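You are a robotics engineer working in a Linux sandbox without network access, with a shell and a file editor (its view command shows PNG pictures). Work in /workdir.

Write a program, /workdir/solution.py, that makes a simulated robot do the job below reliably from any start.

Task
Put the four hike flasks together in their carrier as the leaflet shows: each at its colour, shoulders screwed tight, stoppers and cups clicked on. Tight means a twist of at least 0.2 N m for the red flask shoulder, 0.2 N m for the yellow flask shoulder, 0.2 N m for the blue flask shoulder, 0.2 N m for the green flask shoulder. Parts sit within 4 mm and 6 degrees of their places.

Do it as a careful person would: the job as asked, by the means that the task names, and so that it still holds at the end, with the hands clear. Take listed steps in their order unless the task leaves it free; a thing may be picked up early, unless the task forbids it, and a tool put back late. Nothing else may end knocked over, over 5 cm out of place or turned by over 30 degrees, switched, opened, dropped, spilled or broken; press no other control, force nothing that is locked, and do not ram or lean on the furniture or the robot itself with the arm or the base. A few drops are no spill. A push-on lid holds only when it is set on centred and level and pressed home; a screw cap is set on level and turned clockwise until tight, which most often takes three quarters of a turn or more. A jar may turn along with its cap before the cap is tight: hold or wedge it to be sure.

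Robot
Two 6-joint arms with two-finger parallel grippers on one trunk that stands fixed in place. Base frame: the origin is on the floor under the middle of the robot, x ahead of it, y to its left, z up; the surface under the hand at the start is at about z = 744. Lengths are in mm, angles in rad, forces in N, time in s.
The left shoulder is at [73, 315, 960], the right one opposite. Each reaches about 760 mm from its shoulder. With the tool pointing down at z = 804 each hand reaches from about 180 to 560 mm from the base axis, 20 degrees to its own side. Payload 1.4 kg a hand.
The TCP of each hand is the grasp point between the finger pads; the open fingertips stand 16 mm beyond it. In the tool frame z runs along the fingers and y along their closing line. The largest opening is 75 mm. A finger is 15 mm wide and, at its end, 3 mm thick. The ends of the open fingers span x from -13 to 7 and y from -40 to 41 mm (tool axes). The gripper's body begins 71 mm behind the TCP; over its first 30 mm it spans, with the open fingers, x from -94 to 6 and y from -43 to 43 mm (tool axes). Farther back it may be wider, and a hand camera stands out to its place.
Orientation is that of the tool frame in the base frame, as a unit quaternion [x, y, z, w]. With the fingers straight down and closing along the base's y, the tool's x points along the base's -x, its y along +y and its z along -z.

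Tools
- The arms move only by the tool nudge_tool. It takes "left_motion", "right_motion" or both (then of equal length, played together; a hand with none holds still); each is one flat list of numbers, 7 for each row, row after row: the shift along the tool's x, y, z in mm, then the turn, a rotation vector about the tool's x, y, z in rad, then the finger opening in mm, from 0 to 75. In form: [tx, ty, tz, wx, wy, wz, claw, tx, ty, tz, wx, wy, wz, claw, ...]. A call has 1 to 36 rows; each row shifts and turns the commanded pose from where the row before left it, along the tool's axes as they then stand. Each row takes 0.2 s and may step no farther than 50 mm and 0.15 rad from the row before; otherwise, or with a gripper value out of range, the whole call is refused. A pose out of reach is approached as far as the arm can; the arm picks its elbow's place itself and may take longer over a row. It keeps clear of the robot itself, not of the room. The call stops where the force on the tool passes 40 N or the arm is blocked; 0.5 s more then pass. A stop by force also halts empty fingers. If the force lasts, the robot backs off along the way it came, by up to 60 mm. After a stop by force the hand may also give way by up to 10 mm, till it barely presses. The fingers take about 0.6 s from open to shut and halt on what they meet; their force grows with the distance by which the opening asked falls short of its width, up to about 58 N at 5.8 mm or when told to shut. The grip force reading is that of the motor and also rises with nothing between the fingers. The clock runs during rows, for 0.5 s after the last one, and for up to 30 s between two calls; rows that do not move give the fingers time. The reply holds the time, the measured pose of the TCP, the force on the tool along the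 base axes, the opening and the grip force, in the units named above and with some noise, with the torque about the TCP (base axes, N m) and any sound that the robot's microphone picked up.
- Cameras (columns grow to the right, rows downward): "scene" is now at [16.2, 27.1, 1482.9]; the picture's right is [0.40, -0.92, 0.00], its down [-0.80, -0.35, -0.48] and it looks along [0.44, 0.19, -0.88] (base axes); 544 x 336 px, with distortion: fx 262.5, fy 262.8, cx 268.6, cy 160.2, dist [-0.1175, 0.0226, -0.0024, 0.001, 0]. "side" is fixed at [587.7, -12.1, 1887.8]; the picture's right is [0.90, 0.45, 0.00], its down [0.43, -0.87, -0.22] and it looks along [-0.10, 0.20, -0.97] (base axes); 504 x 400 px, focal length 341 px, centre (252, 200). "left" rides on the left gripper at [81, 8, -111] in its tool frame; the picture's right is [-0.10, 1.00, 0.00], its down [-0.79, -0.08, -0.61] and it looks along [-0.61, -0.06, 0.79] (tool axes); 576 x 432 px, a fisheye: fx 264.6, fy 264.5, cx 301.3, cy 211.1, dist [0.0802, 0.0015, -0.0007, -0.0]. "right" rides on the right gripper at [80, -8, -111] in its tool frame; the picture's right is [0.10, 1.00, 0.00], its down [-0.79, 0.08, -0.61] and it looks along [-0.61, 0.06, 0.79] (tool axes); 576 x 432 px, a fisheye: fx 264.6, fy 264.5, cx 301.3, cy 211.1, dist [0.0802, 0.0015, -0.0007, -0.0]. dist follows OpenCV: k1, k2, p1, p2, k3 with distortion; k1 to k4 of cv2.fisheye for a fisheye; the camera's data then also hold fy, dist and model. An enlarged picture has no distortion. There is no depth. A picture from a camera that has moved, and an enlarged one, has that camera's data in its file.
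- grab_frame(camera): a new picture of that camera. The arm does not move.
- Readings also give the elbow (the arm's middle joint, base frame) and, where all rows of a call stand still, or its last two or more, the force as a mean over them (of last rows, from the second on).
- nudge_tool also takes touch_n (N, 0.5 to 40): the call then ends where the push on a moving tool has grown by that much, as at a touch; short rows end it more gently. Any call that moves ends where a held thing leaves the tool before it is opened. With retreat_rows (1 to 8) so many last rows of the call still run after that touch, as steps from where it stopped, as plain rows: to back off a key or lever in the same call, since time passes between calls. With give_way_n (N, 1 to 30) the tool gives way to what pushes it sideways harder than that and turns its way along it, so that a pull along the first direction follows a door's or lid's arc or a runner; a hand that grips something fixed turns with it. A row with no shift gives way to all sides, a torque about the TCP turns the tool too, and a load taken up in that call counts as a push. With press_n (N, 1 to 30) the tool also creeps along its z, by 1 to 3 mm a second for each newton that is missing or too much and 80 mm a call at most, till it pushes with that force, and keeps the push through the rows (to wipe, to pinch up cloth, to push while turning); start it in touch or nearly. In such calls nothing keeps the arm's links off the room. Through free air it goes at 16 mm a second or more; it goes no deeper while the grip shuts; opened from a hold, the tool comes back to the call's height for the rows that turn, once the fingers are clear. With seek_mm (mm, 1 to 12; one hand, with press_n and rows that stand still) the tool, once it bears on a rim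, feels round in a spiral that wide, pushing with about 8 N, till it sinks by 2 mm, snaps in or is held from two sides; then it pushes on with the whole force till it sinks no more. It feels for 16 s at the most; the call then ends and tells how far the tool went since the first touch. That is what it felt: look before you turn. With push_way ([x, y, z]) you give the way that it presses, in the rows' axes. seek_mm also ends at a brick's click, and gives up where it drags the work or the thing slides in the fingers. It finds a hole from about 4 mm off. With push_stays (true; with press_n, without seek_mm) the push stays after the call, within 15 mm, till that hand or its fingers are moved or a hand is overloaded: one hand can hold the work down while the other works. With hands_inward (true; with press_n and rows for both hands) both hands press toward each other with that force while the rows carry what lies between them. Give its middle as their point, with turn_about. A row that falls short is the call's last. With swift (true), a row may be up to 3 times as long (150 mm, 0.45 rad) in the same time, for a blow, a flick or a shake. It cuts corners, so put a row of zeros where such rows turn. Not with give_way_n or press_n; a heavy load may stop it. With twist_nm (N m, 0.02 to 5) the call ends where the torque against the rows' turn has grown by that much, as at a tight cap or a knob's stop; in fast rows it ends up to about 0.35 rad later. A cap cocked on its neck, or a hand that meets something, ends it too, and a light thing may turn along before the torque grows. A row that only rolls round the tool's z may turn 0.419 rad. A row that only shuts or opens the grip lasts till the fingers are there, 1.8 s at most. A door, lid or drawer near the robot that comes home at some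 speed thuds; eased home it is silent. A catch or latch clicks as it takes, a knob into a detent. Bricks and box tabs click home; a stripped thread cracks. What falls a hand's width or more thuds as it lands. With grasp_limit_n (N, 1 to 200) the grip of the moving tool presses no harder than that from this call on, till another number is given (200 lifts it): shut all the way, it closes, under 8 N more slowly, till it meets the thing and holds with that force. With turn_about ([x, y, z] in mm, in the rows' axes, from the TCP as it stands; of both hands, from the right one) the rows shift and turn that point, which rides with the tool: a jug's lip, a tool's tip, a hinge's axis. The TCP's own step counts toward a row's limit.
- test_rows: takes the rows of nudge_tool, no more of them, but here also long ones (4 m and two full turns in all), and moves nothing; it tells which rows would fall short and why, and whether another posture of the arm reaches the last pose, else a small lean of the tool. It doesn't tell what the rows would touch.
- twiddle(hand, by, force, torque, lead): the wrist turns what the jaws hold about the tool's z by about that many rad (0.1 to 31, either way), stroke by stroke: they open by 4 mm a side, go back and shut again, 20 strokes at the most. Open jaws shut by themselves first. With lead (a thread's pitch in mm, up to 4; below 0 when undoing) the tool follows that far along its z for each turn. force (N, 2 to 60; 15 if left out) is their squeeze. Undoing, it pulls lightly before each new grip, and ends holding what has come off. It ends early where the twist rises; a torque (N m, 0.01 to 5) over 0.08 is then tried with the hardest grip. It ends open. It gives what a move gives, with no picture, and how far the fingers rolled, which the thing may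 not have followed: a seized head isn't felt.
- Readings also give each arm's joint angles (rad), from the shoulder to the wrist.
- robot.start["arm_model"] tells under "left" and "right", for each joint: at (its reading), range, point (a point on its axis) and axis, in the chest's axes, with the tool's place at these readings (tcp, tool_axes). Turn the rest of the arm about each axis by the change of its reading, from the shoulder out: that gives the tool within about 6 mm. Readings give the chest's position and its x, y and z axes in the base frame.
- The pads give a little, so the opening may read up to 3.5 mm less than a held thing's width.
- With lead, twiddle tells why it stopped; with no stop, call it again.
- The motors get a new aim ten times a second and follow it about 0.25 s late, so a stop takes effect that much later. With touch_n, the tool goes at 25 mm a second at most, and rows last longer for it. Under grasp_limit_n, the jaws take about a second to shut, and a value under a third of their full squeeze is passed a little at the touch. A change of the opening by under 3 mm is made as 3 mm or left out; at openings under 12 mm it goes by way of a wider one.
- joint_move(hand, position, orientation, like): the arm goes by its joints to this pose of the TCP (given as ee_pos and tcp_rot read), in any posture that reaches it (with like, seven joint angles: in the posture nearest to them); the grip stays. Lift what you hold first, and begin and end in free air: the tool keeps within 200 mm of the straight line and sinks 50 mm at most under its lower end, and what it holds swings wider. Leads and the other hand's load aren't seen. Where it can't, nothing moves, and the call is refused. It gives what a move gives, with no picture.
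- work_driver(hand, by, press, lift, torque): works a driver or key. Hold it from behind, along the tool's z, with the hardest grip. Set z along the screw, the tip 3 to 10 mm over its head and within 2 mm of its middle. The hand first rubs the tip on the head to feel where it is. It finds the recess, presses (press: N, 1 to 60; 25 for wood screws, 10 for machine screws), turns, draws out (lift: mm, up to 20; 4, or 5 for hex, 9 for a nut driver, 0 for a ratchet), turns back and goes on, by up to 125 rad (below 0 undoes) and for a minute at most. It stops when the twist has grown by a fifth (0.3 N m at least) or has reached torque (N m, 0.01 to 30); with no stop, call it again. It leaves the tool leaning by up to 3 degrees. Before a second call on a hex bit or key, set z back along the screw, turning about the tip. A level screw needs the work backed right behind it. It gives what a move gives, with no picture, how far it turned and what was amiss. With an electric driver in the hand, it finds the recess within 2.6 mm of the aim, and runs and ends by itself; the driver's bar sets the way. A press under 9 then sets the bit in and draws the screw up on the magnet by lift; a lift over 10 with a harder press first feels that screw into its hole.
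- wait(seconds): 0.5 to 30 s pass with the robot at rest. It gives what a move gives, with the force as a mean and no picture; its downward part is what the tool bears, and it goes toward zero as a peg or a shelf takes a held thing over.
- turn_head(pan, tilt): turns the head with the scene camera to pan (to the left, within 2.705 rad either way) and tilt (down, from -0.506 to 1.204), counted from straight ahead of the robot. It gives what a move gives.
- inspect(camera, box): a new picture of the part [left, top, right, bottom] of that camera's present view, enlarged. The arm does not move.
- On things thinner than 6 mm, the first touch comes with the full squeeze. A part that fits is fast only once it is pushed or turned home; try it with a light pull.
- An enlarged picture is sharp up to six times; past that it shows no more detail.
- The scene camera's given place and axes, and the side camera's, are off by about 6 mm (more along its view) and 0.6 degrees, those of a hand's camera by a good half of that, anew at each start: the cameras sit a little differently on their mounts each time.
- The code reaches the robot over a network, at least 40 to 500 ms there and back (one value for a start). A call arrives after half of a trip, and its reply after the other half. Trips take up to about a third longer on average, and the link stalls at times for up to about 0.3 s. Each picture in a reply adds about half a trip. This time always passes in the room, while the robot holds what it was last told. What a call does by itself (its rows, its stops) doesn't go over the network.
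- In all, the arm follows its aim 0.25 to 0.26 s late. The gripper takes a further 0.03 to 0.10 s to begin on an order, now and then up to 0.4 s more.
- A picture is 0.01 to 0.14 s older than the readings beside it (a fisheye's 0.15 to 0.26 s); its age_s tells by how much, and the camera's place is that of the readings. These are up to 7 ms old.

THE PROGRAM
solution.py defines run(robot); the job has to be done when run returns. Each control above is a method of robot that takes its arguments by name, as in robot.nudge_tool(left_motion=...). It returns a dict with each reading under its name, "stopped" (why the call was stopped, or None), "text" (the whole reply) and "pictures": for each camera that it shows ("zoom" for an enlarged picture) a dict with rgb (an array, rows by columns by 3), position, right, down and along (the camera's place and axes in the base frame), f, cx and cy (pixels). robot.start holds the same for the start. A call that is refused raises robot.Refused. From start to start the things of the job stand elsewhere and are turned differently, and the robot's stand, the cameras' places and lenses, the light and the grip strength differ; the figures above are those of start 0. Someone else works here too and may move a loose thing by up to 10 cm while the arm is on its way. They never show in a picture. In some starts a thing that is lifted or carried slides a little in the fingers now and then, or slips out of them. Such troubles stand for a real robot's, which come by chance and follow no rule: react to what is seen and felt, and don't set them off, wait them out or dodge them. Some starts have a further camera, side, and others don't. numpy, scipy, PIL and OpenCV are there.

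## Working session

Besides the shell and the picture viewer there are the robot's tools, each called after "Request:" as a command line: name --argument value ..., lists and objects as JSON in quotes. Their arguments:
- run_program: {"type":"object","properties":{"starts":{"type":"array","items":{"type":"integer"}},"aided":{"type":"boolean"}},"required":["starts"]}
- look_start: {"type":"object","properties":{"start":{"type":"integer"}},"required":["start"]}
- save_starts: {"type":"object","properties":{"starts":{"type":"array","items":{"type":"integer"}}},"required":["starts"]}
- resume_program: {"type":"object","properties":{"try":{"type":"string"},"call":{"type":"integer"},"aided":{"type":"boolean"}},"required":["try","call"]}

Start 0 reads:
t: 0.0
left_ee_pos: [198.7, 522.7, 969.2]
left_tcp_rot: [-0.004, 1.0, 0.004, -0.004]
left_wrist_force: [0.8, 0.6, -0.8]
left_torque: [-0.01, 0.04, -0.03]
left_width: 75.1
left_grip_force: 0.0
left_joint angles: [-0.88, 0.059, 0.0, 1.808, 1.271, 1.581, -0.871]
left_elbow: [83.0, 327.7, 1224.1]
right_ee_pos: [271.3, -23.4, 972.3]
right_tcp_rot: [-0.007, 1.0, -0.001, 0.003]
right_wrist_force: [-1.1, -0.1, -0.1]
right_torque: [-0.03, 0.01, -0.01]
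right_width: 75.1
right_grip_force: 0.1
right_joint angles: [0.829, 0.407, 0.0, 1.363, 1.37, 1.576, 0.815]
right_elbow: [143.9, -207.9, 1201.9]
chest position: [-0.2, 0.0, 959.9]
chest axes: [[1.0, -0.0002, 0.0], [0.0002, 1.0, 0.0], [0.0, 0.0, 1.0]]
head pan, tilt: [0.412, 1.07]
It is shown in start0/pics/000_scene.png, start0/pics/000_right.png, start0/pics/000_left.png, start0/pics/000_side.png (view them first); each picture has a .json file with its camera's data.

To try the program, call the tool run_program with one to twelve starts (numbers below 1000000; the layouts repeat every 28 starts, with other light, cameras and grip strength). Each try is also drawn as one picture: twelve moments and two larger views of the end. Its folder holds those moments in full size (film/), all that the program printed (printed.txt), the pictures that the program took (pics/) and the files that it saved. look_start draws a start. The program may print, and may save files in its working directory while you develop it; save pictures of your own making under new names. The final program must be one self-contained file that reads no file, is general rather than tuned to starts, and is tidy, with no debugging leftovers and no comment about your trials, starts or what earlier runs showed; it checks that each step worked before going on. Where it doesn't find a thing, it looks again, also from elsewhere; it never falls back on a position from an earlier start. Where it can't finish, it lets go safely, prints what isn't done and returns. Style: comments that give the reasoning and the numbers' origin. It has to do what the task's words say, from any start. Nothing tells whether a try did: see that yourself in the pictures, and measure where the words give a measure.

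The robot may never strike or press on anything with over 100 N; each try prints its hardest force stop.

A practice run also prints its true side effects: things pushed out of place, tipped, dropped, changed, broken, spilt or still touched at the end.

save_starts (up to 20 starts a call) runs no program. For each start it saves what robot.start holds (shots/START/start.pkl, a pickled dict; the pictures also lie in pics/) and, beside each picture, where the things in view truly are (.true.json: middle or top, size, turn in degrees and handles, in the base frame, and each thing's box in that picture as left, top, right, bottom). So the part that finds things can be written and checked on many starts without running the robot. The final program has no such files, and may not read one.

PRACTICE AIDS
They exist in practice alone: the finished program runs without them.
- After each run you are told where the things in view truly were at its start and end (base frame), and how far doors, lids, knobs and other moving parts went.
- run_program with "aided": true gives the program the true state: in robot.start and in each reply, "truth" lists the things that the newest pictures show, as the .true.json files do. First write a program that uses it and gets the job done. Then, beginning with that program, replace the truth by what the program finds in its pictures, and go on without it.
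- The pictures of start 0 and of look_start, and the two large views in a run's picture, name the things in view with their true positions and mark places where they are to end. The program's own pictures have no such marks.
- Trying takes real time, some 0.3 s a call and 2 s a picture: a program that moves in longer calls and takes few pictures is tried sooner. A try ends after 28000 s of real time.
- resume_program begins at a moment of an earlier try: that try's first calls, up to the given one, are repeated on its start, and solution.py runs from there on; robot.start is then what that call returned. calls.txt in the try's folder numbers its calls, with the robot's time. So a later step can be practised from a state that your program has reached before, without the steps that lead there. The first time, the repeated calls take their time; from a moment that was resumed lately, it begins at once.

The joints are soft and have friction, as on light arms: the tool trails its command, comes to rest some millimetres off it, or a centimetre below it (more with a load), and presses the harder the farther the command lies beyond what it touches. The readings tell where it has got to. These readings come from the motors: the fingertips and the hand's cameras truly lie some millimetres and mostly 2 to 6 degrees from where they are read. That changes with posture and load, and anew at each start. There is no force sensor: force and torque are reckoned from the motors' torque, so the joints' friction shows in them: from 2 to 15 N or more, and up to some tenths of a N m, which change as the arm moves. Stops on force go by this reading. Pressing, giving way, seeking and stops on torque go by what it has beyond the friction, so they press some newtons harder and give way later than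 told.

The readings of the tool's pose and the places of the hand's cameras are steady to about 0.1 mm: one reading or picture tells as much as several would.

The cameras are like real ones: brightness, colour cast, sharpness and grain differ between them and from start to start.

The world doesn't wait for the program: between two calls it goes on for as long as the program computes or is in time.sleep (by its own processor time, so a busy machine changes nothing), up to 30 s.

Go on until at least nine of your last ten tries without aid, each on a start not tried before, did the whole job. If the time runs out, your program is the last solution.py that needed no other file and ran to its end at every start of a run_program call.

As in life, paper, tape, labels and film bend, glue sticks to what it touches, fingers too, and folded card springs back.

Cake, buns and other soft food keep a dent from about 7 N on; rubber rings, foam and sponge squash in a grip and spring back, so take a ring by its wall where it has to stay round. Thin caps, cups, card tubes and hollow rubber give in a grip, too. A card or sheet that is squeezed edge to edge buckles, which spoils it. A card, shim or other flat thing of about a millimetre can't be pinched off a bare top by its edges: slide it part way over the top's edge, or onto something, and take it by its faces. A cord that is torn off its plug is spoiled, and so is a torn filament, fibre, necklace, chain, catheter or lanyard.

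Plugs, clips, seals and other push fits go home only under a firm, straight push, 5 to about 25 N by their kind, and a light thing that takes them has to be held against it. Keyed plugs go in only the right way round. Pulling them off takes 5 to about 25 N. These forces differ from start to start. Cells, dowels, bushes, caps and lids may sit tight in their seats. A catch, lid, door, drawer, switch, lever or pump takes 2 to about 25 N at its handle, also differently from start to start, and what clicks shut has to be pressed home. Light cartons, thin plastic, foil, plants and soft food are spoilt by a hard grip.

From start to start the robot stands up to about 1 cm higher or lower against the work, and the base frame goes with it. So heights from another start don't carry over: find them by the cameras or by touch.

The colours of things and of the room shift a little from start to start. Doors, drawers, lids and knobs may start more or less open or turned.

```bash
cd /workdir; ls -laR . | head -50; for f in start0/pics/*.json; do echo $f; cat $f; echo; done; nproc; free -g; python -V
```

```text
.:
total 16
drwxr-xr-x  4 agent agent 4096 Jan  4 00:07 .
drwxr-xr-x 22 root  root  4096 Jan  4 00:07 ..
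drwxr-xr-x  2 agent agent 4096 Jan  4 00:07 pics
drwxr-xr-x  3 agent agent 4096 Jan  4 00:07 start0

./pics:
total 8
drwxr-xr-x 2 agent agent 4096 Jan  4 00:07 .
drwxr-xr-x 4 agent agent 4096 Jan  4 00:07 ..

./start0:
total 12
drwxr-xr-x 3 agent agent 4096 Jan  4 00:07 .
drwxr-xr-x 4 agent agent 4096 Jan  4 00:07 ..
drwxr-xr-x 2 agent agent 4096 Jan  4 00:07 pics

./start0/pics:
total 1352
drwxr-xr-x 2 agent agent   4096 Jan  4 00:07 .
drwxr-xr-x 3 agent agent   4096 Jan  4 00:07 ..
-rw-r--r-- 1 agent agent    270 Jan  1  1970 000_left.json
-rw-r--r-- 1 agent agent 385817 Jan  1  1970 000_left.png
-rw-r--r-- 1 agent agent    270 Jan  1  1970 000_right.json
-rw-r--r-- 1 agent agent 339612 Jan  1  1970 000_right.png
-rw-r--r-- 1 agent agent    272 Jan  1  1970 000_scene.json
-rw-r--r-- 1 agent agent 300131 Jan  1  1970 000_scene.png
-rw-r--r-- 1 agent agent    194 Jan  1  1970 000_side.json
-rw-r--r-- 1 agent agent 326820 Jan  1  1970 000_side.png
start0/pics/000_left.json
{"position": [120.0, 529.3, 1081.1], "right": [0.0896, 0.996, 0.0075], "down": [0.7909, -0.0758, 0.6073], "along": [0.6053, -0.0485, -0.7944], "f": 264.6, "cx": 301.3, "cy": 211.1, "fy": 264.5, "dist": [0.0802, 0.0015, -0.0007, -0.0], "model": "fisheye", "age_s": 0.187}
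start0/pics/000_right.json
{"position": [190.2, -33.0, 1082.2], "right": [-0.1116, 0.9938, -0.0034], "down": [0.7822, 0.0899, 0.6166], "along": [0.613, 0.0662, -0.7873], "f": 264.6, "cx": 301.3, "cy": 211.1, "fy": 264.5, "dist": [0.0802, 0.0015, -0.0007, -0.0], "model": "fisheye", "age_s": 0.229}
start0/pics/000_scene.json
{"position": [16.2, 27.1, 1482.9], "right": [0.3997, -0.9166, 0.0], "down": [-0.8042, -0.3507, -0.4798], "along": [0.4398, 0.1918, -0.8774], "f": 262.5, "cx": 268.6, "cy": 160.2, "fy": 262.8, "dist": [-0.1175, 0.0226, -0.0024, 0.001, 0], "model": "radial", "age_s": 0.048}
start0/pics/000_side.json
{"position": [587.7, -12.1, 1887.8], "right": [0.8955, 0.445, 0.0], "down": [0.4338, -0.8729, -0.2231], "along": [-0.0993, 0.1998, -0.9748], "f": 341.4, "cx": 252.0, "cy": 200.0, "age_s": 0.118}
2
               total        used        free      shared  buff/cache   available
Mem:               3           0           3           0           0           3
Swap:              0           0           0
Python 3.13.15
```

View /workdir/start0/pics/000_scene.png

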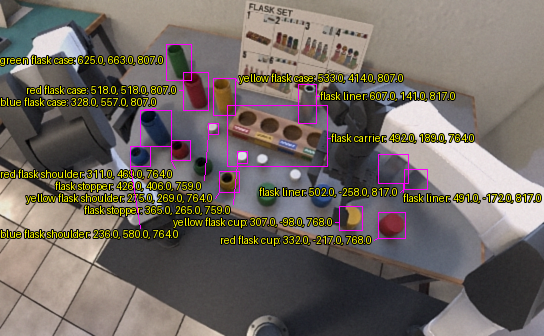

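View /workdir/start0/pics/000_right.png

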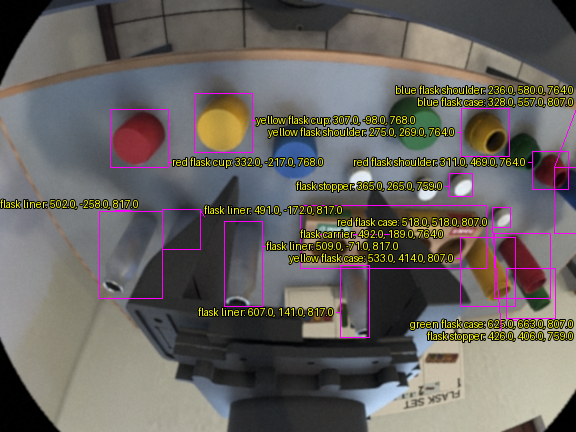

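View /workdir/start0/pics/000_left.png

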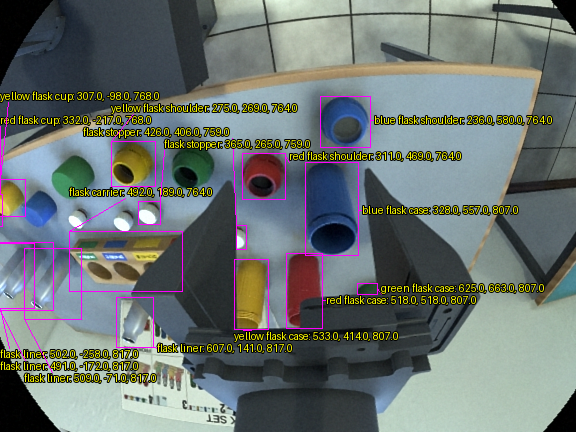

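View /workdir/start0/pics/000_side.png

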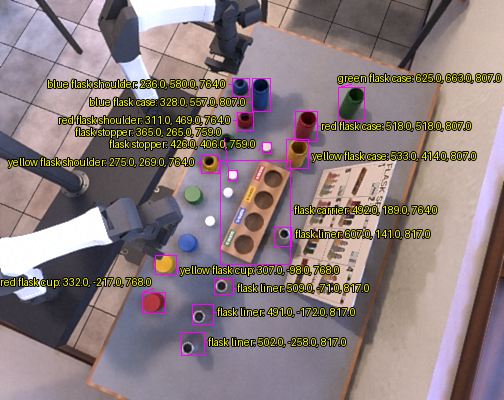

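Request:
save_starts --starts '[0,1,2,3,4,5,6,7,8,9,10,11,12,13]'

```text
shots/0: start.pkl, pics/000_scene.true.json, pics/000_right.true.json, pics/000_left.true.json, pics/000_side.true.json
shots/1: start.pkl, pics/000_scene.true.json, pics/000_right.true.json, pics/000_left.true.json, pics/000_side.true.json
shots/2: start.pkl, pics/000_scene.true.json, pics/000_right.true.json, pics/000_left.true.json, pics/000_side.true.json
shots/3: start.pkl, pics/000_scene.true.json, pics/000_right.true.json, pics/000_left.true.json, pics/000_side.true.json
shots/4: start.pkl, pics/000_scene.true.json, pics/000_right.true.json, pics/000_left.true.json, pics/000_side.true.json
shots/5: start.pkl, pics/000_scene.true.json, pics/000_right.true.json, pics/000_left.true.json, pics/000_side.true.json
shots/6: start.pkl, pics/000_scene.true.json, pics/000_right.true.json, pics/000_left.true.json, pics/000_side.true.json
shots/7: start.pkl, pics/000_scene.true.json, pics/000_right.true.json, pics/000_left.true.json, pics/000_side.true.json
shots/8: start.pkl, pics/000_scene.true.json, pics/000_right.true.json, pics/000_left.true.json, pics/000_side.true.json
shots/9: start.pkl, pics/000_scene.true.json, pics/000_right.true.json, pics/000_left.true.json, pics/000_side.true.json
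shots/10: start.pkl, pics/000_scene.true.json, pics/000_right.true.json, pics/000_left.true.json, pics/000_side.true.json
shots/11: start.pkl, pics/000_scene.true.json, pics/000_right.true.json, pics/000_left.true.json, pics/000_side.true.json
shots/12: start.pkl, pics/000_scene.true.json, pics/000_right.true.json, pics/000_left.true.json, pics/000_side.true.json
shots/13: start.pkl, pics/000_scene.true.json, pics/000_right.true.json, pics/000_left.true.json, pics/000_side.true.json
```

```bash
cd /workdir; cat > solution.py <<'EOF'
import pickle
def run(robot):
    print(robot.start.keys())
    print(robot.start['text'])
    print(robot.start.get('truth'))
    print(robot.start['arm_model'])
    r=robot.inspect(camera='scene',box=[235,0,380,100])
    print(r['text'])
    r=robot.inspect(camera='side',box=[290,150,400,310])
    r=robot.turn_head(pan=0.3,tilt=0.8)
    print(r['text'])
    r=robot.inspect(camera='scene',box=[210,60,340,160])
    print(r.keys(), {k:v for k,v in r['pictures']['zoom'].items() if k!='rgb'})
    print(dir(robot))
EOF
```

```text
(no output)
```

Request:
run_program --starts '[0]' --aided true

```text
start 0: the program ran to its end; ended at 2 s after 4 calls; force stops 0; side effects: none; picture: runs/002_start0/film.png
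truly, at the start (base frame, mm): flask carrier middle [492.0, 189.0, 764.0], turned -88.0 degrees; red flask case middle [518.0, 518.0, 807.0], turned 1.0 degrees; flask liner middle [502.0, -258.0, 817.0], turned 17.0 degrees; yellow flask case middle [533.0, 414.0, 807.0], turned 107.0 degrees; flask liner middle [607.0, 141.0, 817.0], turned 63.0 degrees; blue flask case middle [328.0, 557.0, 807.0], turned -89.0 degrees; flask liner middle [491.0, -172.0, 817.0], turned -16.0 degrees; green flask case middle [625.0, 663.0, 807.0], turned 148.0 degrees; flask liner middle [509.0, -71.0, 817.0], turned -71.0 degrees; red flask shoulder middle [311.0, 469.0, 764.0], turned -5.0 degrees; flask stopper middle [426.0, 406.0, 759.0], turned 69.0 degrees; red flask cup middle [332.0, -217.0, 768.0], turned -93.0 degrees; yellow flask shoulder middle [275.0, 269.0, 764.0], turned 17.0 degrees; flask stopper middle [365.0, 265.0, 759.0], turned -75.0 degrees; yellow flask cup middle [307.0, -98.0, 768.0], turned 30.0 degrees; blue flask shoulder middle [236.0, 580.0, 764.0], turned -11.0 degrees
truly, at the end (base frame, mm): flask carrier middle [492.0, 189.0, 764.0], turned -88.0 degrees; red flask case middle [518.0, 518.0, 807.0], turned 1.0 degrees; flask liner middle [502.0, -258.0, 817.0], turned 17.0 degrees; yellow flask case middle [533.0, 414.0, 807.0], turned 107.0 degrees; flask liner middle [607.0, 141.0, 817.0], turned 63.0 degrees; blue flask case middle [328.0, 557.0, 807.0], turned -89.0 degrees; flask liner middle [491.0, -172.0, 817.0], turned -16.0 degrees; green flask case middle [625.0, 663.0, 807.0], turned 148.0 degrees; flask liner middle [509.0, -71.0, 817.0], turned -71.0 degrees; red flask shoulder middle [311.0, 469.0, 764.0], turned -5.0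 degrees; flask stopper middle [426.0, 406.0, 759.0], turned 69.0 degrees; red flask cup middle [332.0, -217.0, 768.0], turned -93.0 degrees; yellow flask shoulder middle [275.0, 269.0, 764.0], turned 17.0 degrees; flask stopper middle [365.0, 265.0, 759.0], turned -75.0 degrees; yellow flask cup middle [307.0, -98.0, 768.0], turned 30.0 degrees; blue flask shoulder middle [236.0, 580.0, 764.0], turned -11.0 degrees
se, False, False, False, False, False], 'tcp': [198.5, 522.8, 9.2], 'tool_axes': [[-0.9999, -0.0083, 0.0063], [-0.0082, 0.9999, 0.0084], [-0.0063, 0.0084, -0.9999]]}, 'right': {'at': [0.82921, 0.40666, 0.0, 1.36345, 1.36973, 1.57638, 0.81472], 'range': [[-2.58309, 3.01942], [-1.53589, 2.05949], [0.0, 0.0], [0.03491, 3.05433], [-1.53589, 1.53589], [0.03491, 3.10669], [-2.05949, 2.05949]], 'point': [[60.0, -300.0, -40.9], [73.5, -285.2, 0.0], [73.5, -285.2, 0.0], [144.0, -208.2, 242.5], [314.3, -22.4, 252.8], [341.1, 6.8, 178.8], [314.6, -22.4, 143.5]], 'axis': [[0.0, 0.0, 1.0], [-0.7374, 0.6755, 0.0], [0.0, 0.0, 0.0], [-0.7374, 0.6755, 0.0], [-0.7374, 0.6755, 0.0], [-0.6755, -0.7374, -0.0018], [0.0053, -0.0024, -1.0]], 'slides': [False, False, False, False, False, False, False], 'tcp': [271.3, -23.3, 12.2], 'tool_axes': [[-0.9999, -0.0144, -0.0053], [-0.0144, 0.9999, -0.0025], [0.0053, -0.0024, -1.0]]}}
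3.04 times; it has an f, cx and cy of its own
t: 2.0
left_ee_pos: [198.6, 522.8, 969.2]
left_tcp_rot: [-0.004, 1.0, 0.004, -0.004]
left_wrist_force: [0.3, -0.7, -0.2]
left_torque: [0.01, 0.01, -0.02]
left_width: 75.1
left_grip_force: 0.1
left_joint angles: [-0.88, 0.061, 0.0, 1.808, 1.271, 1.581, -0.871]
left_elbow: [83.0, 327.7, 1224.1]
right_ee_pos: [271.2, -23.3, 972.3]
right_tcp_rot: [-0.008, 1.0, -0.001, 0.003]
right_wrist_force: [-0.1, -0.7, -0.2]
right_torque: [0.02, -0.04, -0.02]
right_width: 75.1
right_grip_force: 0.0
right_joint angles: [0.829, 0.407, 0.0, 1.363, 1.37, 1.576, 0.815]
right_elbow: [143.9, -207.9, 1201.9]
chest position: [-0.2, 0.0, 959.9]
chest axes: [[1.0, 0.0, 0.0], [0.0, 1.0, 0.0], [0.0, 0.0, 1.0]]
head pan, tilt: [0.3, 0.799]
dict_keys(['stopped', 'text', '3.26 times; it has an f, cx and cy of its own', 'truth', 'pictures']) {'position': array([  35. ,   25. , 1503.8]), 'right': array([ 0.2951, -0.9555,  0.    ]), 'down': array([-0.6845, -0.2114, -0.6976]), 'along': array([ 0.6666,  0.2059, -0.7165]), 'f': 855.3, 'cx': 250.5, 'cy': 333.3, 'age_s': 0.03}
['Refused', '__class__', '__copy__', '__deepcopy__', '__delattr__', '__dict__', '__dir__', '__doc__', '__eq__', '__firstlineno__', '__format__', '__ge__', '__getattr__', '__getattribute__', '__getstate__', '__gt__', '__hash__', '__init__', '__init_subclass__', '__le__', '__lt__', '__module__', '__ne__', '__new__', '__reduce__', '__reduce_ex__', '__repr__', '__setattr__', '__sizeof__', '__static_attributes__', '__str__', '__subclasshook__', '__weakref__', '_answer', '_n', 'start']
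```

```bash
cd /workdir; ls -R runs | head -50; cat runs/002_start0/printed.txt | head -60; cat runs/002_start0/calls.txt; cat shots/0/pics/000_side.true.json
```

```text
runs:
002_start0

runs/002_start0:
calls.txt
film
film.png
pics
printed.txt
solution.py

runs/002_start0/film:
00_0s.png
01_0s.png
02_0s.png
03_0s.png
04_0s.png
05_0s.png
06_2s.png
07_2s.png
08_2s.png
09_2s.png
10_2s.png
11_2s.png

runs/002_start0/pics:
000_left.json
000_left.png
000_right.json
000_right.png
000_scene.json
000_scene.png
000_side.json
000_side.png
001_zoom.json
001_zoom.png
002_zoom.json
002_zoom.png
004_zoom.json
004_zoom.png
dict_keys(['stopped', 'text', 't', 'left_ee_pos', 'left_tcp_rot', 'left_wrist_force', 'left_torque', 'left_width', 'left_grip_force', 'left_joint angles', 'left_elbow', 'right_ee_pos', 'right_tcp_rot', 'right_wrist_force', 'right_torque', 'right_width', 'right_grip_force', 'right_joint angles', 'right_elbow', 'chest position', 'chest axes', 'head pan, tilt', 'truth', 'pictures', 'arm_model'])
t: 0.0
left_ee_pos: [198.7, 522.7, 969.2]
left_tcp_rot: [-0.004, 1.0, 0.004, -0.004]
left_wrist_force: [0.8, 0.6, -0.8]
left_torque: [-0.01, 0.04, -0.03]
left_width: 75.1
left_grip_force: 0.0
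left_joint angles: [-0.88, 0.059, 0.0, 1.808, 1.271, 1.581, -0.871]
left_elbow: [83.0, 327.7, 1224.1]
right_ee_pos: [271.3, -23.4, 972.3]
right_tcp_rot: [-0.007, 1.0, -0.001, 0.003]
right_wrist_force: [-1.1, -0.1, -0.1]
right_torque: [-0.03, 0.01, -0.01]
right_width: 75.1
right_grip_force: 0.1
right_joint angles: [0.829, 0.407, 0.0, 1.363, 1.37, 1.576, 0.815]
right_elbow: [143.9, -207.9, 1201.9]
chest position: [-0.2, 0.0, 959.9]
chest axes: [[1.0, -0.0002, 0.0], [0.0002, 1.0, 0.0], [0.0, 0.0, 1.0]]
head pan, tilt: [0.412, 1.07]
[{'name': 'flask carrier', 'centre': [492.0, 189.0, 764.0], 'size': [330.0, 108.0, 40.0], 'yaw': -88.0, 'tilt': 0, 'foot_top_z': [744.0, 784.0]}, {'name': 'red flask case', 'centre': [518.0, 518.0, 807.0], 'size': [60.0, 60.0, 125.0], 'yaw': 1.0, 'tilt': 0, 'foot_top_z': [744.0, 870.0]}, {'name': 'flask liner', 'centre': [502.0, -258.0, 817.0], 'size': [46.0, 46.0, 146.0], 'yaw': 17.0, 'tilt': 0, 'foot_top_z': [744.0, 890.0]}, {'name': 'yellow flask case', 'centre': [533.0, 414.0, 807.0], 'size': [60.0, 60.0, 125.0], 'yaw': 107.0, 'tilt': 0, 'foot_top_z': [744.0, 870.0]}, {'name': 'flask liner', 'centre': [607.0, 141.0, 817.0], 'size': [46.0, 46.0, 146.0], 'yaw': 63.0, 'tilt': 0, 'foot_top_z': [744.0, 890.0]}, {'name': 'blue flask case', 'centre': [328.0, 557.0, 807.0], 'size': [60.0, 60.0, 125.0], 'yaw': -89.0, 'tilt': 0, 'foot_top_z': [744.0, 870.0]}, {'name': 'flask liner', 'centre': [491.0, -172.0, 817.0], 'size': [46.0, 46.0, 146.0], 'yaw': -16.0, 'tilt': 0, 'foot_top_z': [744.0, 890.0]}, {'name': 'green flask case', 'centre': [625.0, 663.0, 807.0], 'size': [60.0, 60.0, 125.0], 'yaw': 148.0, 'tilt': 0, 'foot_top_z': [744.0, 870.0]}, {'name': 'flask liner', 'centre': [509.0, -71.0, 817.0], 'size': [46.0, 46.0, 146.0], 'yaw': -71.0, 'tilt': 0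, 'foot_top_z': [744.0, 890.0]}, {'name': 'red flask shoulder', 'centre': [311.0, 469.0, 764.0], 'size': [60.0, 60.0, 40.0], 'yaw': -5.0, 'tilt': 0, 'foot_top_z': [744.0, 784.0]}, {'name': 'flask stopper', 'centre': [426.0, 406.0, 759.0], 'size': [32.0, 31.0, 30.0], 'yaw': 69.0, 'tilt': 0, 'foot_top_z': [744.0, 775.0]}, {'name': 'red flask cup', 'centre': [332.0, -217.0, 768.0], 'size': [60.0, 60.0, 47.0], 'yaw': -93.0, 'tilt': 0, 'foot_top_z': [744.0, 791.0]}, {'name': 'yellow flask shoulder', 'centre': [275.0, 269.0, 764.0], 'size': [60.0, 60.0, 40.0], 'yaw': 17.0, 'tilt': 0, 'foot_top_z': [744.0, 784.0]}, {'name': 'flask stopper', 'centre': [365.0, 265.0, 759.0], 'size': [32.0, 31.0, 30.0], 'yaw': -75.0, 'tilt': 0, 'foot_top_z': [744.0, 775.0]}, {'name': 'yellow flask cup', 'centre': [307.0, -98.0, 768.0], 'size': [60.0, 60.0, 47.0], 'yaw': 30.0, 'tilt': 0, 'foot_top_z': [744.0, 791.0]}, {'name': 'blue flask shoulder', 'centre': [236.0, 580.0, 764.0], 'size': [60.0, 60.0, 40.0], 'yaw': -11.0, 'tilt': 0, 'foot_top_z': [744.0, 784.0]}]
{'left': {'at': [-0.8793, 0.06021, 0.0, 1.80764, 1.2713, 1.58109, -0.87092], 'range': [[-2.58309, 3.01942], [-1.53589, 2.05949], [0.0, 0.0], [0.03491, 3.05433], [-1.53589, 1.53589], [0.03491, 3.10669], [-2.05949, 2.05949]], 'point': [[60.0, 300.0, -40.9], [72.8, 315.4, 0.0], [72.8, 315.4, 0.0], [82.9, 327.6, 263.5], [243.5, 521.6, 249.2], [268.8, 552.2, 175.3], [243.4, 522.0, 139.9]], 'axis': [[0.0, 0.0, -1.0], [-0.7703, 0.6377, 0.0], [0.0, 0.0, 0.0], [-0.7703, 0.6377, 0.0], [-0.7703, 0.6377, 0.0], [0.6377, 0.7703, 0.0024], [0.0063, -0.0084, 0.9999]], 'slides': [False, False, False, False, False, False, False], 'tcp': [198.5, 522.8, 9.2], 'tool_axes': [[-0.9999, -0.0083, 0.0063], [-0.0082, 0.9999, 0.0084], [-0.0063, 0.0084, -0.9999]]}, 'right':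 {'at': [0.82921, 0.40666, 0.0, 1.36345, 1.36973, 1.57638, 0.81472], 'range': [[-2.58309, 3.01942], [-1.53589, 2.05949], [0.0, 0.0], [0.03491, 3.05433], [-1.53589, 1.53589], [0.03491, 3.10669], [-2.05949, 2.05949]], 'point': [[60.0, -300.0, -40.9], [73.5, -285.2, 0.0], [73.5, -285.2, 0.0], [144.0, -208.2, 242.5], [314.3, -22.4, 252.8], [341.1, 6.8, 178.8], [314.6, -22.4, 143.5]], 'axis': [[0.0, 0.0, 1.0], [-0.7374, 0.6755, 0.0], [0.0, 0.0, 0.0], [-0.7374, 0.6755, 0.0], [-0.7374, 0.6755, 0.0], [-0.6755, -0.7374, -0.0018], [0.0053, -0.0024, -1.0]], 'slides': [False, False, False, False, False, False, False], 'tcp': [271.3, -23.3, 12.2], 'tool_axes': [[-0.9999, -0.0144, -0.0053], [-0.0144, 0.9999, -0.0025], [0.0053, -0.0024, -1.0]]}}
3.04 times; it has an f, cx and cy of its own
t: 2.0
left_ee_pos: [198.6, 522.8, 969.2]
left_tcp_rot: [-0.004, 1.0, 0.004, -0.004]
left_wrist_force: [0.3, -0.7, -0.2]
left_torque: [0.01, 0.01, -0.02]
left_width: 75.1
left_grip_force: 0.1
left_joint angles: [-0.88, 0.061, 0.0, 1.808, 1.271, 1.581, -0.871]
left_elbow: [83.0, 327.7, 1224.1]
right_ee_pos: [271.2, -23.3, 972.3]
right_tcp_rot: [-0.008, 1.0, -0.001, 0.003]
right_wrist_force: [-0.1, -0.7, -0.2]
right_torque: [0.02, -0.04, -0.02]
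right_width: 75.1
right_grip_force: 0.0
right_joint angles: [0.829, 0.407, 0.0, 1.363, 1.37, 1.576, 0.815]
right_elbow: [143.9, -207.9, 1201.9]
chest position: [-0.2, 0.0, 959.9]
chest axes: [[1.0, 0.0, 0.0], [0.0, 1.0, 0.0], [0.0, 0.0, 1.0]]
head pan, tilt: [0.3, 0.799]
dict_keys(['stopped', 'text', '3.26 times; it has an f, cx and cy of its own', 'truth', 'pictures']) {'position': array([  35. ,   25. , 1503.8]), 'right': array([ 0.2951, -0.9555,  0.    ]), 'down': array([-0.6845, -0.2114, -0.6976]), 'along': array([ 0.6666,  0.2059, -0.7165]), 'f': 855.3, 'cx': 250.5, 'cy': 333.3, 'age_s': 0.03}
['Refused', '__class__', '__copy__', '__deepcopy__', '__delattr__', '__dict__', '__dir__', '__doc__', '__eq__', '__firstlineno__', '__format__', '__ge__', '__getattr__', '__getattribute__', '__getstate__', '__gt__', '__hash__', '__init__', '__init_subclass__', '__le__', '__lt__', '__module__', '__ne__', '__new__', '__reduce__', '__reduce_ex__', '__repr__', '__setattr__', '__sizeof__', '__static_attributes__', '__str__', '__subclasshook__', '__weakref__', '_answer', '_n', 'start']
1 0.1 s inspect
2 0.5 s inspect
3 2.0 s turn_head
4 2.2 s inspect
{"time_s": 0.0, "things": [{"name": "flask carrier", "centre": [492.0, 189.0, 764.0], "size": [330.0, 108.0, 40.0], "yaw": -88.0, "tilt": 0, "foot_top_z": [744.0, 784.0], "box": [220, 160, 290, 264]}, {"name": "red flask case", "centre": [518.0, 518.0, 807.0], "size": [60.0, 60.0, 125.0], "yaw": 1.0, "tilt": 0, "foot_top_z": [744.0, 870.0], "box": [295, 111, 317, 141]}, {"name": "flask liner", "centre": [502.0, -258.0, 817.0], "size": [46.0, 46.0, 146.0], "yaw": 17.0, "tilt": 0, "foot_top_z": [744.0, 890.0], "box": [181, 332, 204, 355]}, {"name": "yellow flask case", "centre": [533.0, 414.0, 807.0], "size": [60.0, 60.0, 125.0], "yaw": 107.0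, "tilt": 0, "foot_top_z": [744.0, 870.0], "box": [286, 139, 308, 168]}, {"name": "flask liner", "centre": [607.0, 141.0, 817.0], "size": [46.0, 46.0, 146.0], "yaw": 63.0, "tilt": 0, "foot_top_z": [744.0, 890.0], "box": [274, 227, 291, 246]}, {"name": "blue flask case", "centre": [328.0, 557.0, 807.0], "size": [60.0, 60.0, 125.0], "yaw": -89.0, "tilt": 0, "foot_top_z": [744.0, 870.0], "box": [252, 78, 270, 111]}, {"name": "flask liner", "centre": [491.0, -172.0, 817.0], "size": [46.0, 46.0, 146.0], "yaw": -16.0, "tilt": 0, "foot_top_z": [744.0, 890.0], "box": [192, 304, 213, 324]}, {"name": "green flask case", "centre": [625.0, 663.0, 807.0], "size": [60.0, 60.0, 125.0], "yaw": 148.0, "tilt": 0, "foot_top_z": [744.0, 870.0], "box": [338, 87, 364, 120]}, {"name": "flask liner", "centre": [509.0, -71.0, 817.0], "size": [46.0, 46.0, 146.0], "yaw": -71.0, "tilt": 0, "foot_top_z": [744.0, 890.0], "box": [214, 278, 233, 294]}, {"name": "red flask shoulder", "centre": [311.0, 469.0, 764.0], "size": [60.0, 60.0, 40.0], "yaw": -5.0, "tilt": 0, "foot_top_z": [744.0, 784.0], "box": [237, 112, 253, 130]}, {"name": "flask stopper", "centre": [426.0, 406.0, 759.0], "size": [32.0, 31.0, 30.0], "yaw": 69.0, "tilt": 0, "foot_top_z": [744.0, 775.0], "box": [262, 142, 271, 153]}, {"name": "red flask cup", "centre": [332.0, -217.0, 768.0], "size": [60.0, 60.0, 47.0], "yaw": -93.0, "tilt": 0, "foot_top_z": [744.0, 791.0], "box": [142, 292, 165, 313]}, {"name": "yellow flask shoulder", "centre": [275.0, 269.0, 764.0], "size": [60.0, 60.0, 40.0], "yaw": 17.0, "tilt": 0, "foot_top_z": [744.0, 784.0], "box": [201, 155, 219, 173]}, {"name": "flask stopper", "centre": [365.0, 265.0, 759.0], "size": [32.0, 31.0, 30.0], "yaw": -75.0, "tilt": 0, "foot_top_z": [744.0, 775.0], "box": [228, 170, 237, 180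]}, {"name": "yellow flask cup", "centre": [307.0, -98.0, 768.0], "size": [60.0, 60.0, 47.0], "yaw": 30.0, "tilt": 0, "foot_top_z": [744.0, 791.0], "box": [155, 255, 176, 274]}, {"name": "blue flask shoulder", "centre": [236.0, 580.0, 764.0], "size": [60.0, 60.0, 40.0], "yaw": -11.0, "tilt": 0, "foot_top_z": [744.0, 784.0], "box": [232, 78, 249, 96]}]}
```

View /workdir/runs/002_start0/film.png

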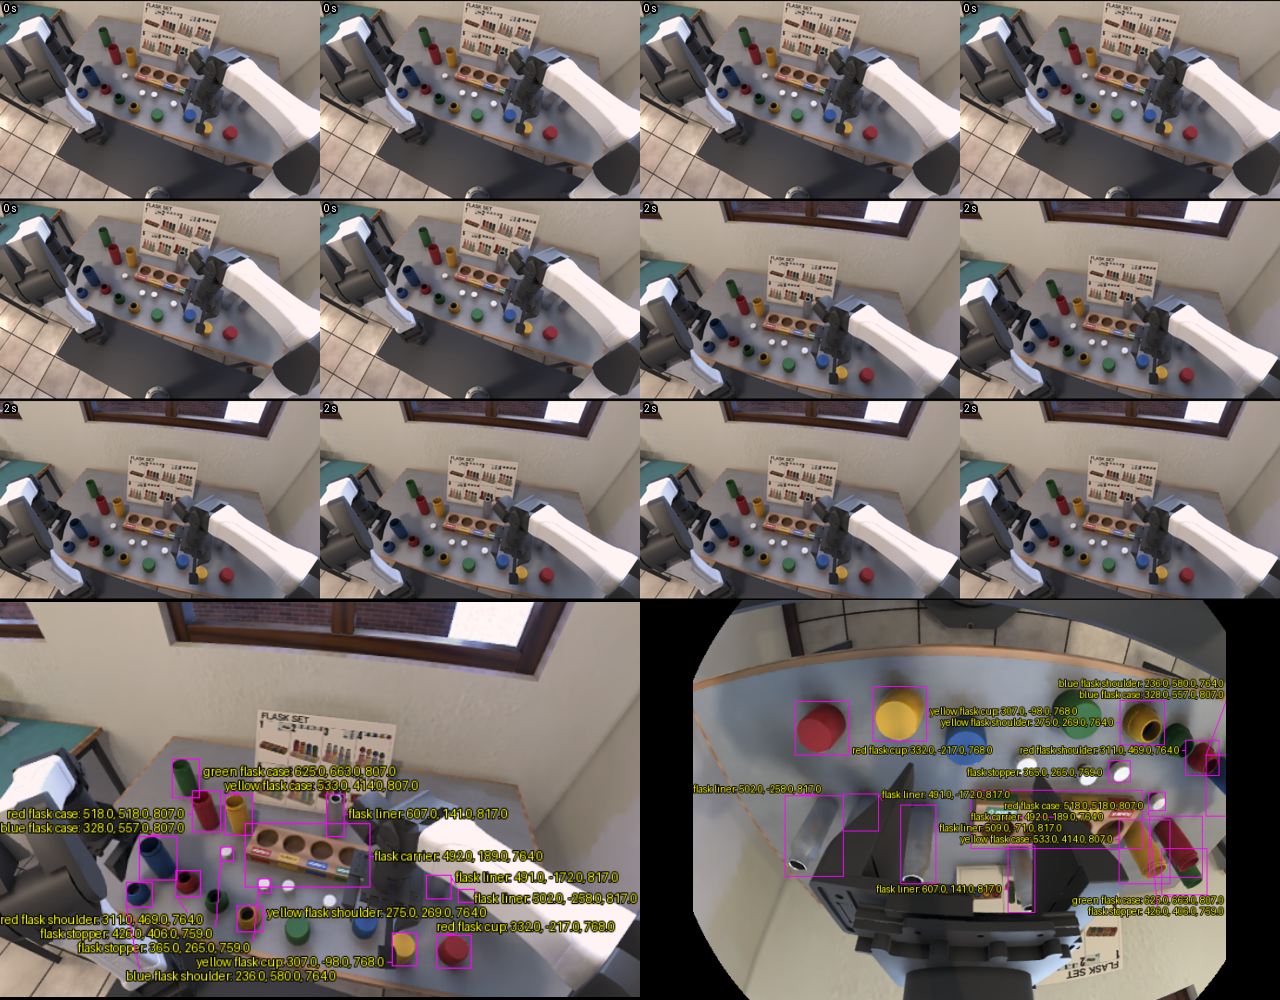

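View /workdir/runs/002_start0/pics/001_zoom.png

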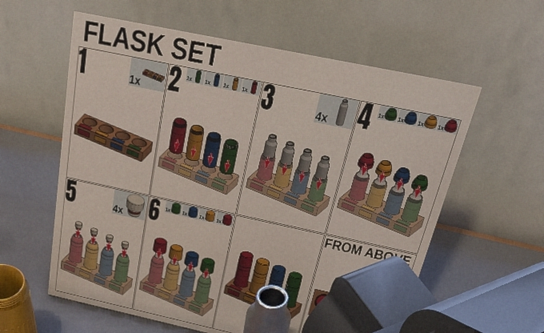

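View /workdir/runs/002_start0/pics/002_zoom.png

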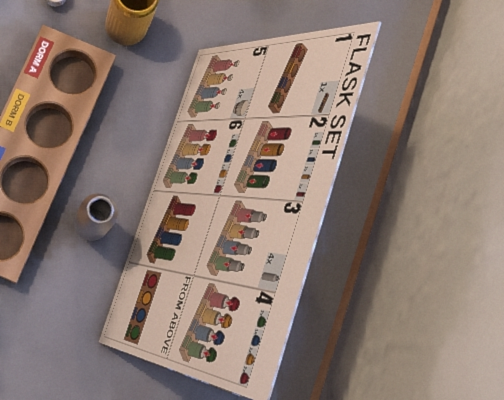

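```bash
cd /workdir; cat runs/002_start0/pics/00[124]_zoom.json; python - <<'EOF'
import pickle, numpy as np, cv2
ims=[]
for s in range(14):
    d=pickle.load(open(f'shots/{s}/start.pkl','rb'))
    print(s, d['left_ee_pos'], d['right_ee_pos'], d['head pan, tilt'], d['chest position'], {k:(v['rgb'].shape, v['f']) for k,v in d['pictures'].items()})
    im=d['pictures']['scene']['rgb']
    ims.append(cv2.resize(im,(544,336)))
ims.append(ims[0]*0)
g=np.vstack([np.hstack(ims[i*3:i*3+3]) for i in range(5)])
cv2.imwrite('pics/all_scene.png',g[:,:,::-1])
EOF
pip list 2>/dev/null; which gcc g++ cc
```

```text
{"position": [16.2, 27.1, 1482.9], "right": [0.3999, -0.9165, 0.0], "down": [-0.8041, -0.3509, -0.4798], "along": [0.4398, 0.1919, -0.8774], "f": 799.3, "cx": 145.3, "cy": 517.0, "age_s": 0.032}{"position": [587.7, -12.1, 1887.8], "right": [0.8955, 0.445, 0.0], "down": [0.4338, -0.8729, -0.2231], "along": [-0.0993, 0.1998, -0.9748], "f": 853.6, "cx": 19.5, "cy": 125.0, "age_s": 0.087}{"position": [35.0, 25.0, 1503.8], "right": [0.2951, -0.9555, 0.0], "down": [-0.6845, -0.2114, -0.6976], "along": [0.6666, 0.2059, -0.7165], "f": 855.3, "cx": 250.5, "cy": 333.3, "age_s": 0.03}0 [198.7, 522.7, 969.2] [271.3, -23.4, 972.3] [0.412, 1.07] [-0.2, 0.0, 959.9] {'scene': ((336, 544, 3), 262.5), 'right': ((432, 576, 3), 264.6), 'left': ((432, 576, 3), 264.6), 'side': ((400, 504, 3), 341.4)}
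1 [240.6, 489.8, 999.4] [266.2, -65.6, 958.8] [0.337, 0.846] [-0.1, 0.1, 960.0] {'scene': ((336, 544, 3), 264.4), 'right': ((432, 576, 3), 264.6), 'left': ((432, 576, 3), 264.6), 'side': ((400, 504, 3), 351.9)}
2 [289.2, 268.6, 973.1] [266.9, -50.9, 974.4] [0.106, 1.002] [0.1, 0.1, 960.2] {'scene': ((336, 544, 3), 323.2), 'right': ((432, 576, 3), 264.6), 'left': ((432, 576, 3), 264.6), 'side': ((400, 504, 3), 421.2)}
3 [339.9, 303.1, 967.4] [265.0, -56.7, 967.1] [0.106, 1.047] [-0.1, -0.1, 960.0] {'scene': ((336, 544, 3), 262.8), 'right': ((432, 576, 3), 264.6), 'left': ((432, 576, 3), 264.6), 'side': ((400, 504, 3), 389.3)}
4 [303.6, 250.2, 972.4] [265.0, -55.6, 972.7] [0.333, 1.049] [-0.1, -0.0, 959.9] {'scene': ((336, 544, 3), 308.0), 'right': ((432, 576, 3), 264.6), 'left': ((432, 576, 3), 264.6), 'side': ((400, 504, 3), 350.4)}
5 [314.2, 346.6, 1015.3] [270.3, 7.1, 968.1] [0.356, 0.955] [-0.1, 0.0, 959.8] {'scene': ((336, 544, 3), 257.4), 'right': ((432, 576, 3), 264.6), 'left': ((432, 576, 3), 264.6), 'side': ((400, 504, 3), 548.7)}
6 [309.2, 286.4, 1027.0] [298.5, -397.4, 989.3] [0.398, 1.052] [0.1, 0.2, 960.0] {'scene': ((336, 544, 3), 332.6), 'right': ((432, 576, 3), 264.6), 'left': ((432, 576, 3), 264.6), 'side': ((400, 504, 3), 433.5)}
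7 [324.1, 284.9, 961.9] [270.3, -14.0, 963.9] [0.312, 1.031] [0.1, -0.1, 960.1] {'scene': ((336, 544, 3), 264.9), 'right': ((432, 576, 3), 264.6), 'left': ((432, 576, 3), 264.6), 'side': ((400, 504, 3), 516.6)}
8 [284.2, 178.4, 1020.5] [263.6, -76.0, 973.4] [0.288, 1.054] [0.0, -0.1, 960.1] {'scene': ((336, 544, 3), 262.0), 'right': ((432, 576, 3), 264.6), 'left': ((432, 576, 3), 264.6), 'side': ((400, 504, 3), 534.3)}
9 [288.6, 270.3, 974.0] [302.9, -388.3, 972.7] [0.545, 0.96] [0.1, 0.1, 959.9] {'scene': ((336, 544, 3), 260.3), 'right': ((432, 576, 3), 264.6), 'left': ((432, 576, 3), 264.6), 'side': ((400, 504, 3), 368.8)}
10 [228.1, 499.9, 961.6] [287.2, -419.7, 963.9] [0.138, 1.037] [-0.1, 0.1, 959.9] {'scene': ((336, 544, 3), 260.0), 'right': ((432, 576, 3), 264.6), 'left': ((432, 576, 3), 264.6), 'side': ((400, 504, 3), 470.7)}
11 [233.3, 499.5, 965.6] [263.4, -70.6, 992.8] [0.232, 1.019] [-0.2, -0.0, 959.9] {'scene': ((336, 544, 3), 292.0), 'right': ((432, 576, 3), 264.6), 'left': ((432, 576, 3), 264.6), 'side': ((400, 504, 3), 437.4)}
12 [336.3, 205.4, 970.1] [315.5, -103.6, 970.5] [0.15, 0.997] [-0.0, 0.0, 960.0] {'scene': ((336, 544, 3), 293.9), 'right': ((432, 576, 3), 264.6), 'left': ((432, 576, 3), 264.6), 'side': ((400, 504, 3), 549.5)}
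13 [303.8, 308.5, 962.8] [301.5, -388.5, 959.8] [0.241, 1.002] [0.1, 0.1, 960.0] {'scene': ((336, 544, 3), 301.6), 'right': ((432, 576, 3), 264.6), 'left': ((432, 576, 3), 264.6), 'side': ((400, 504, 3), 385.7)}which: no gcc in (/usr/local/sbin:/usr/local/bin:/usr/sbin:/usr/bin:/sbin:/bin)
which: no g++ in (/usr/local/sbin:/usr/local/bin:/usr/sbin:/usr/bin:/sbin:/bin)
which: no cc in (/usr/local/sbin:/usr/local/bin:/usr/sbin:/usr/bin:/sbin:/bin)
```

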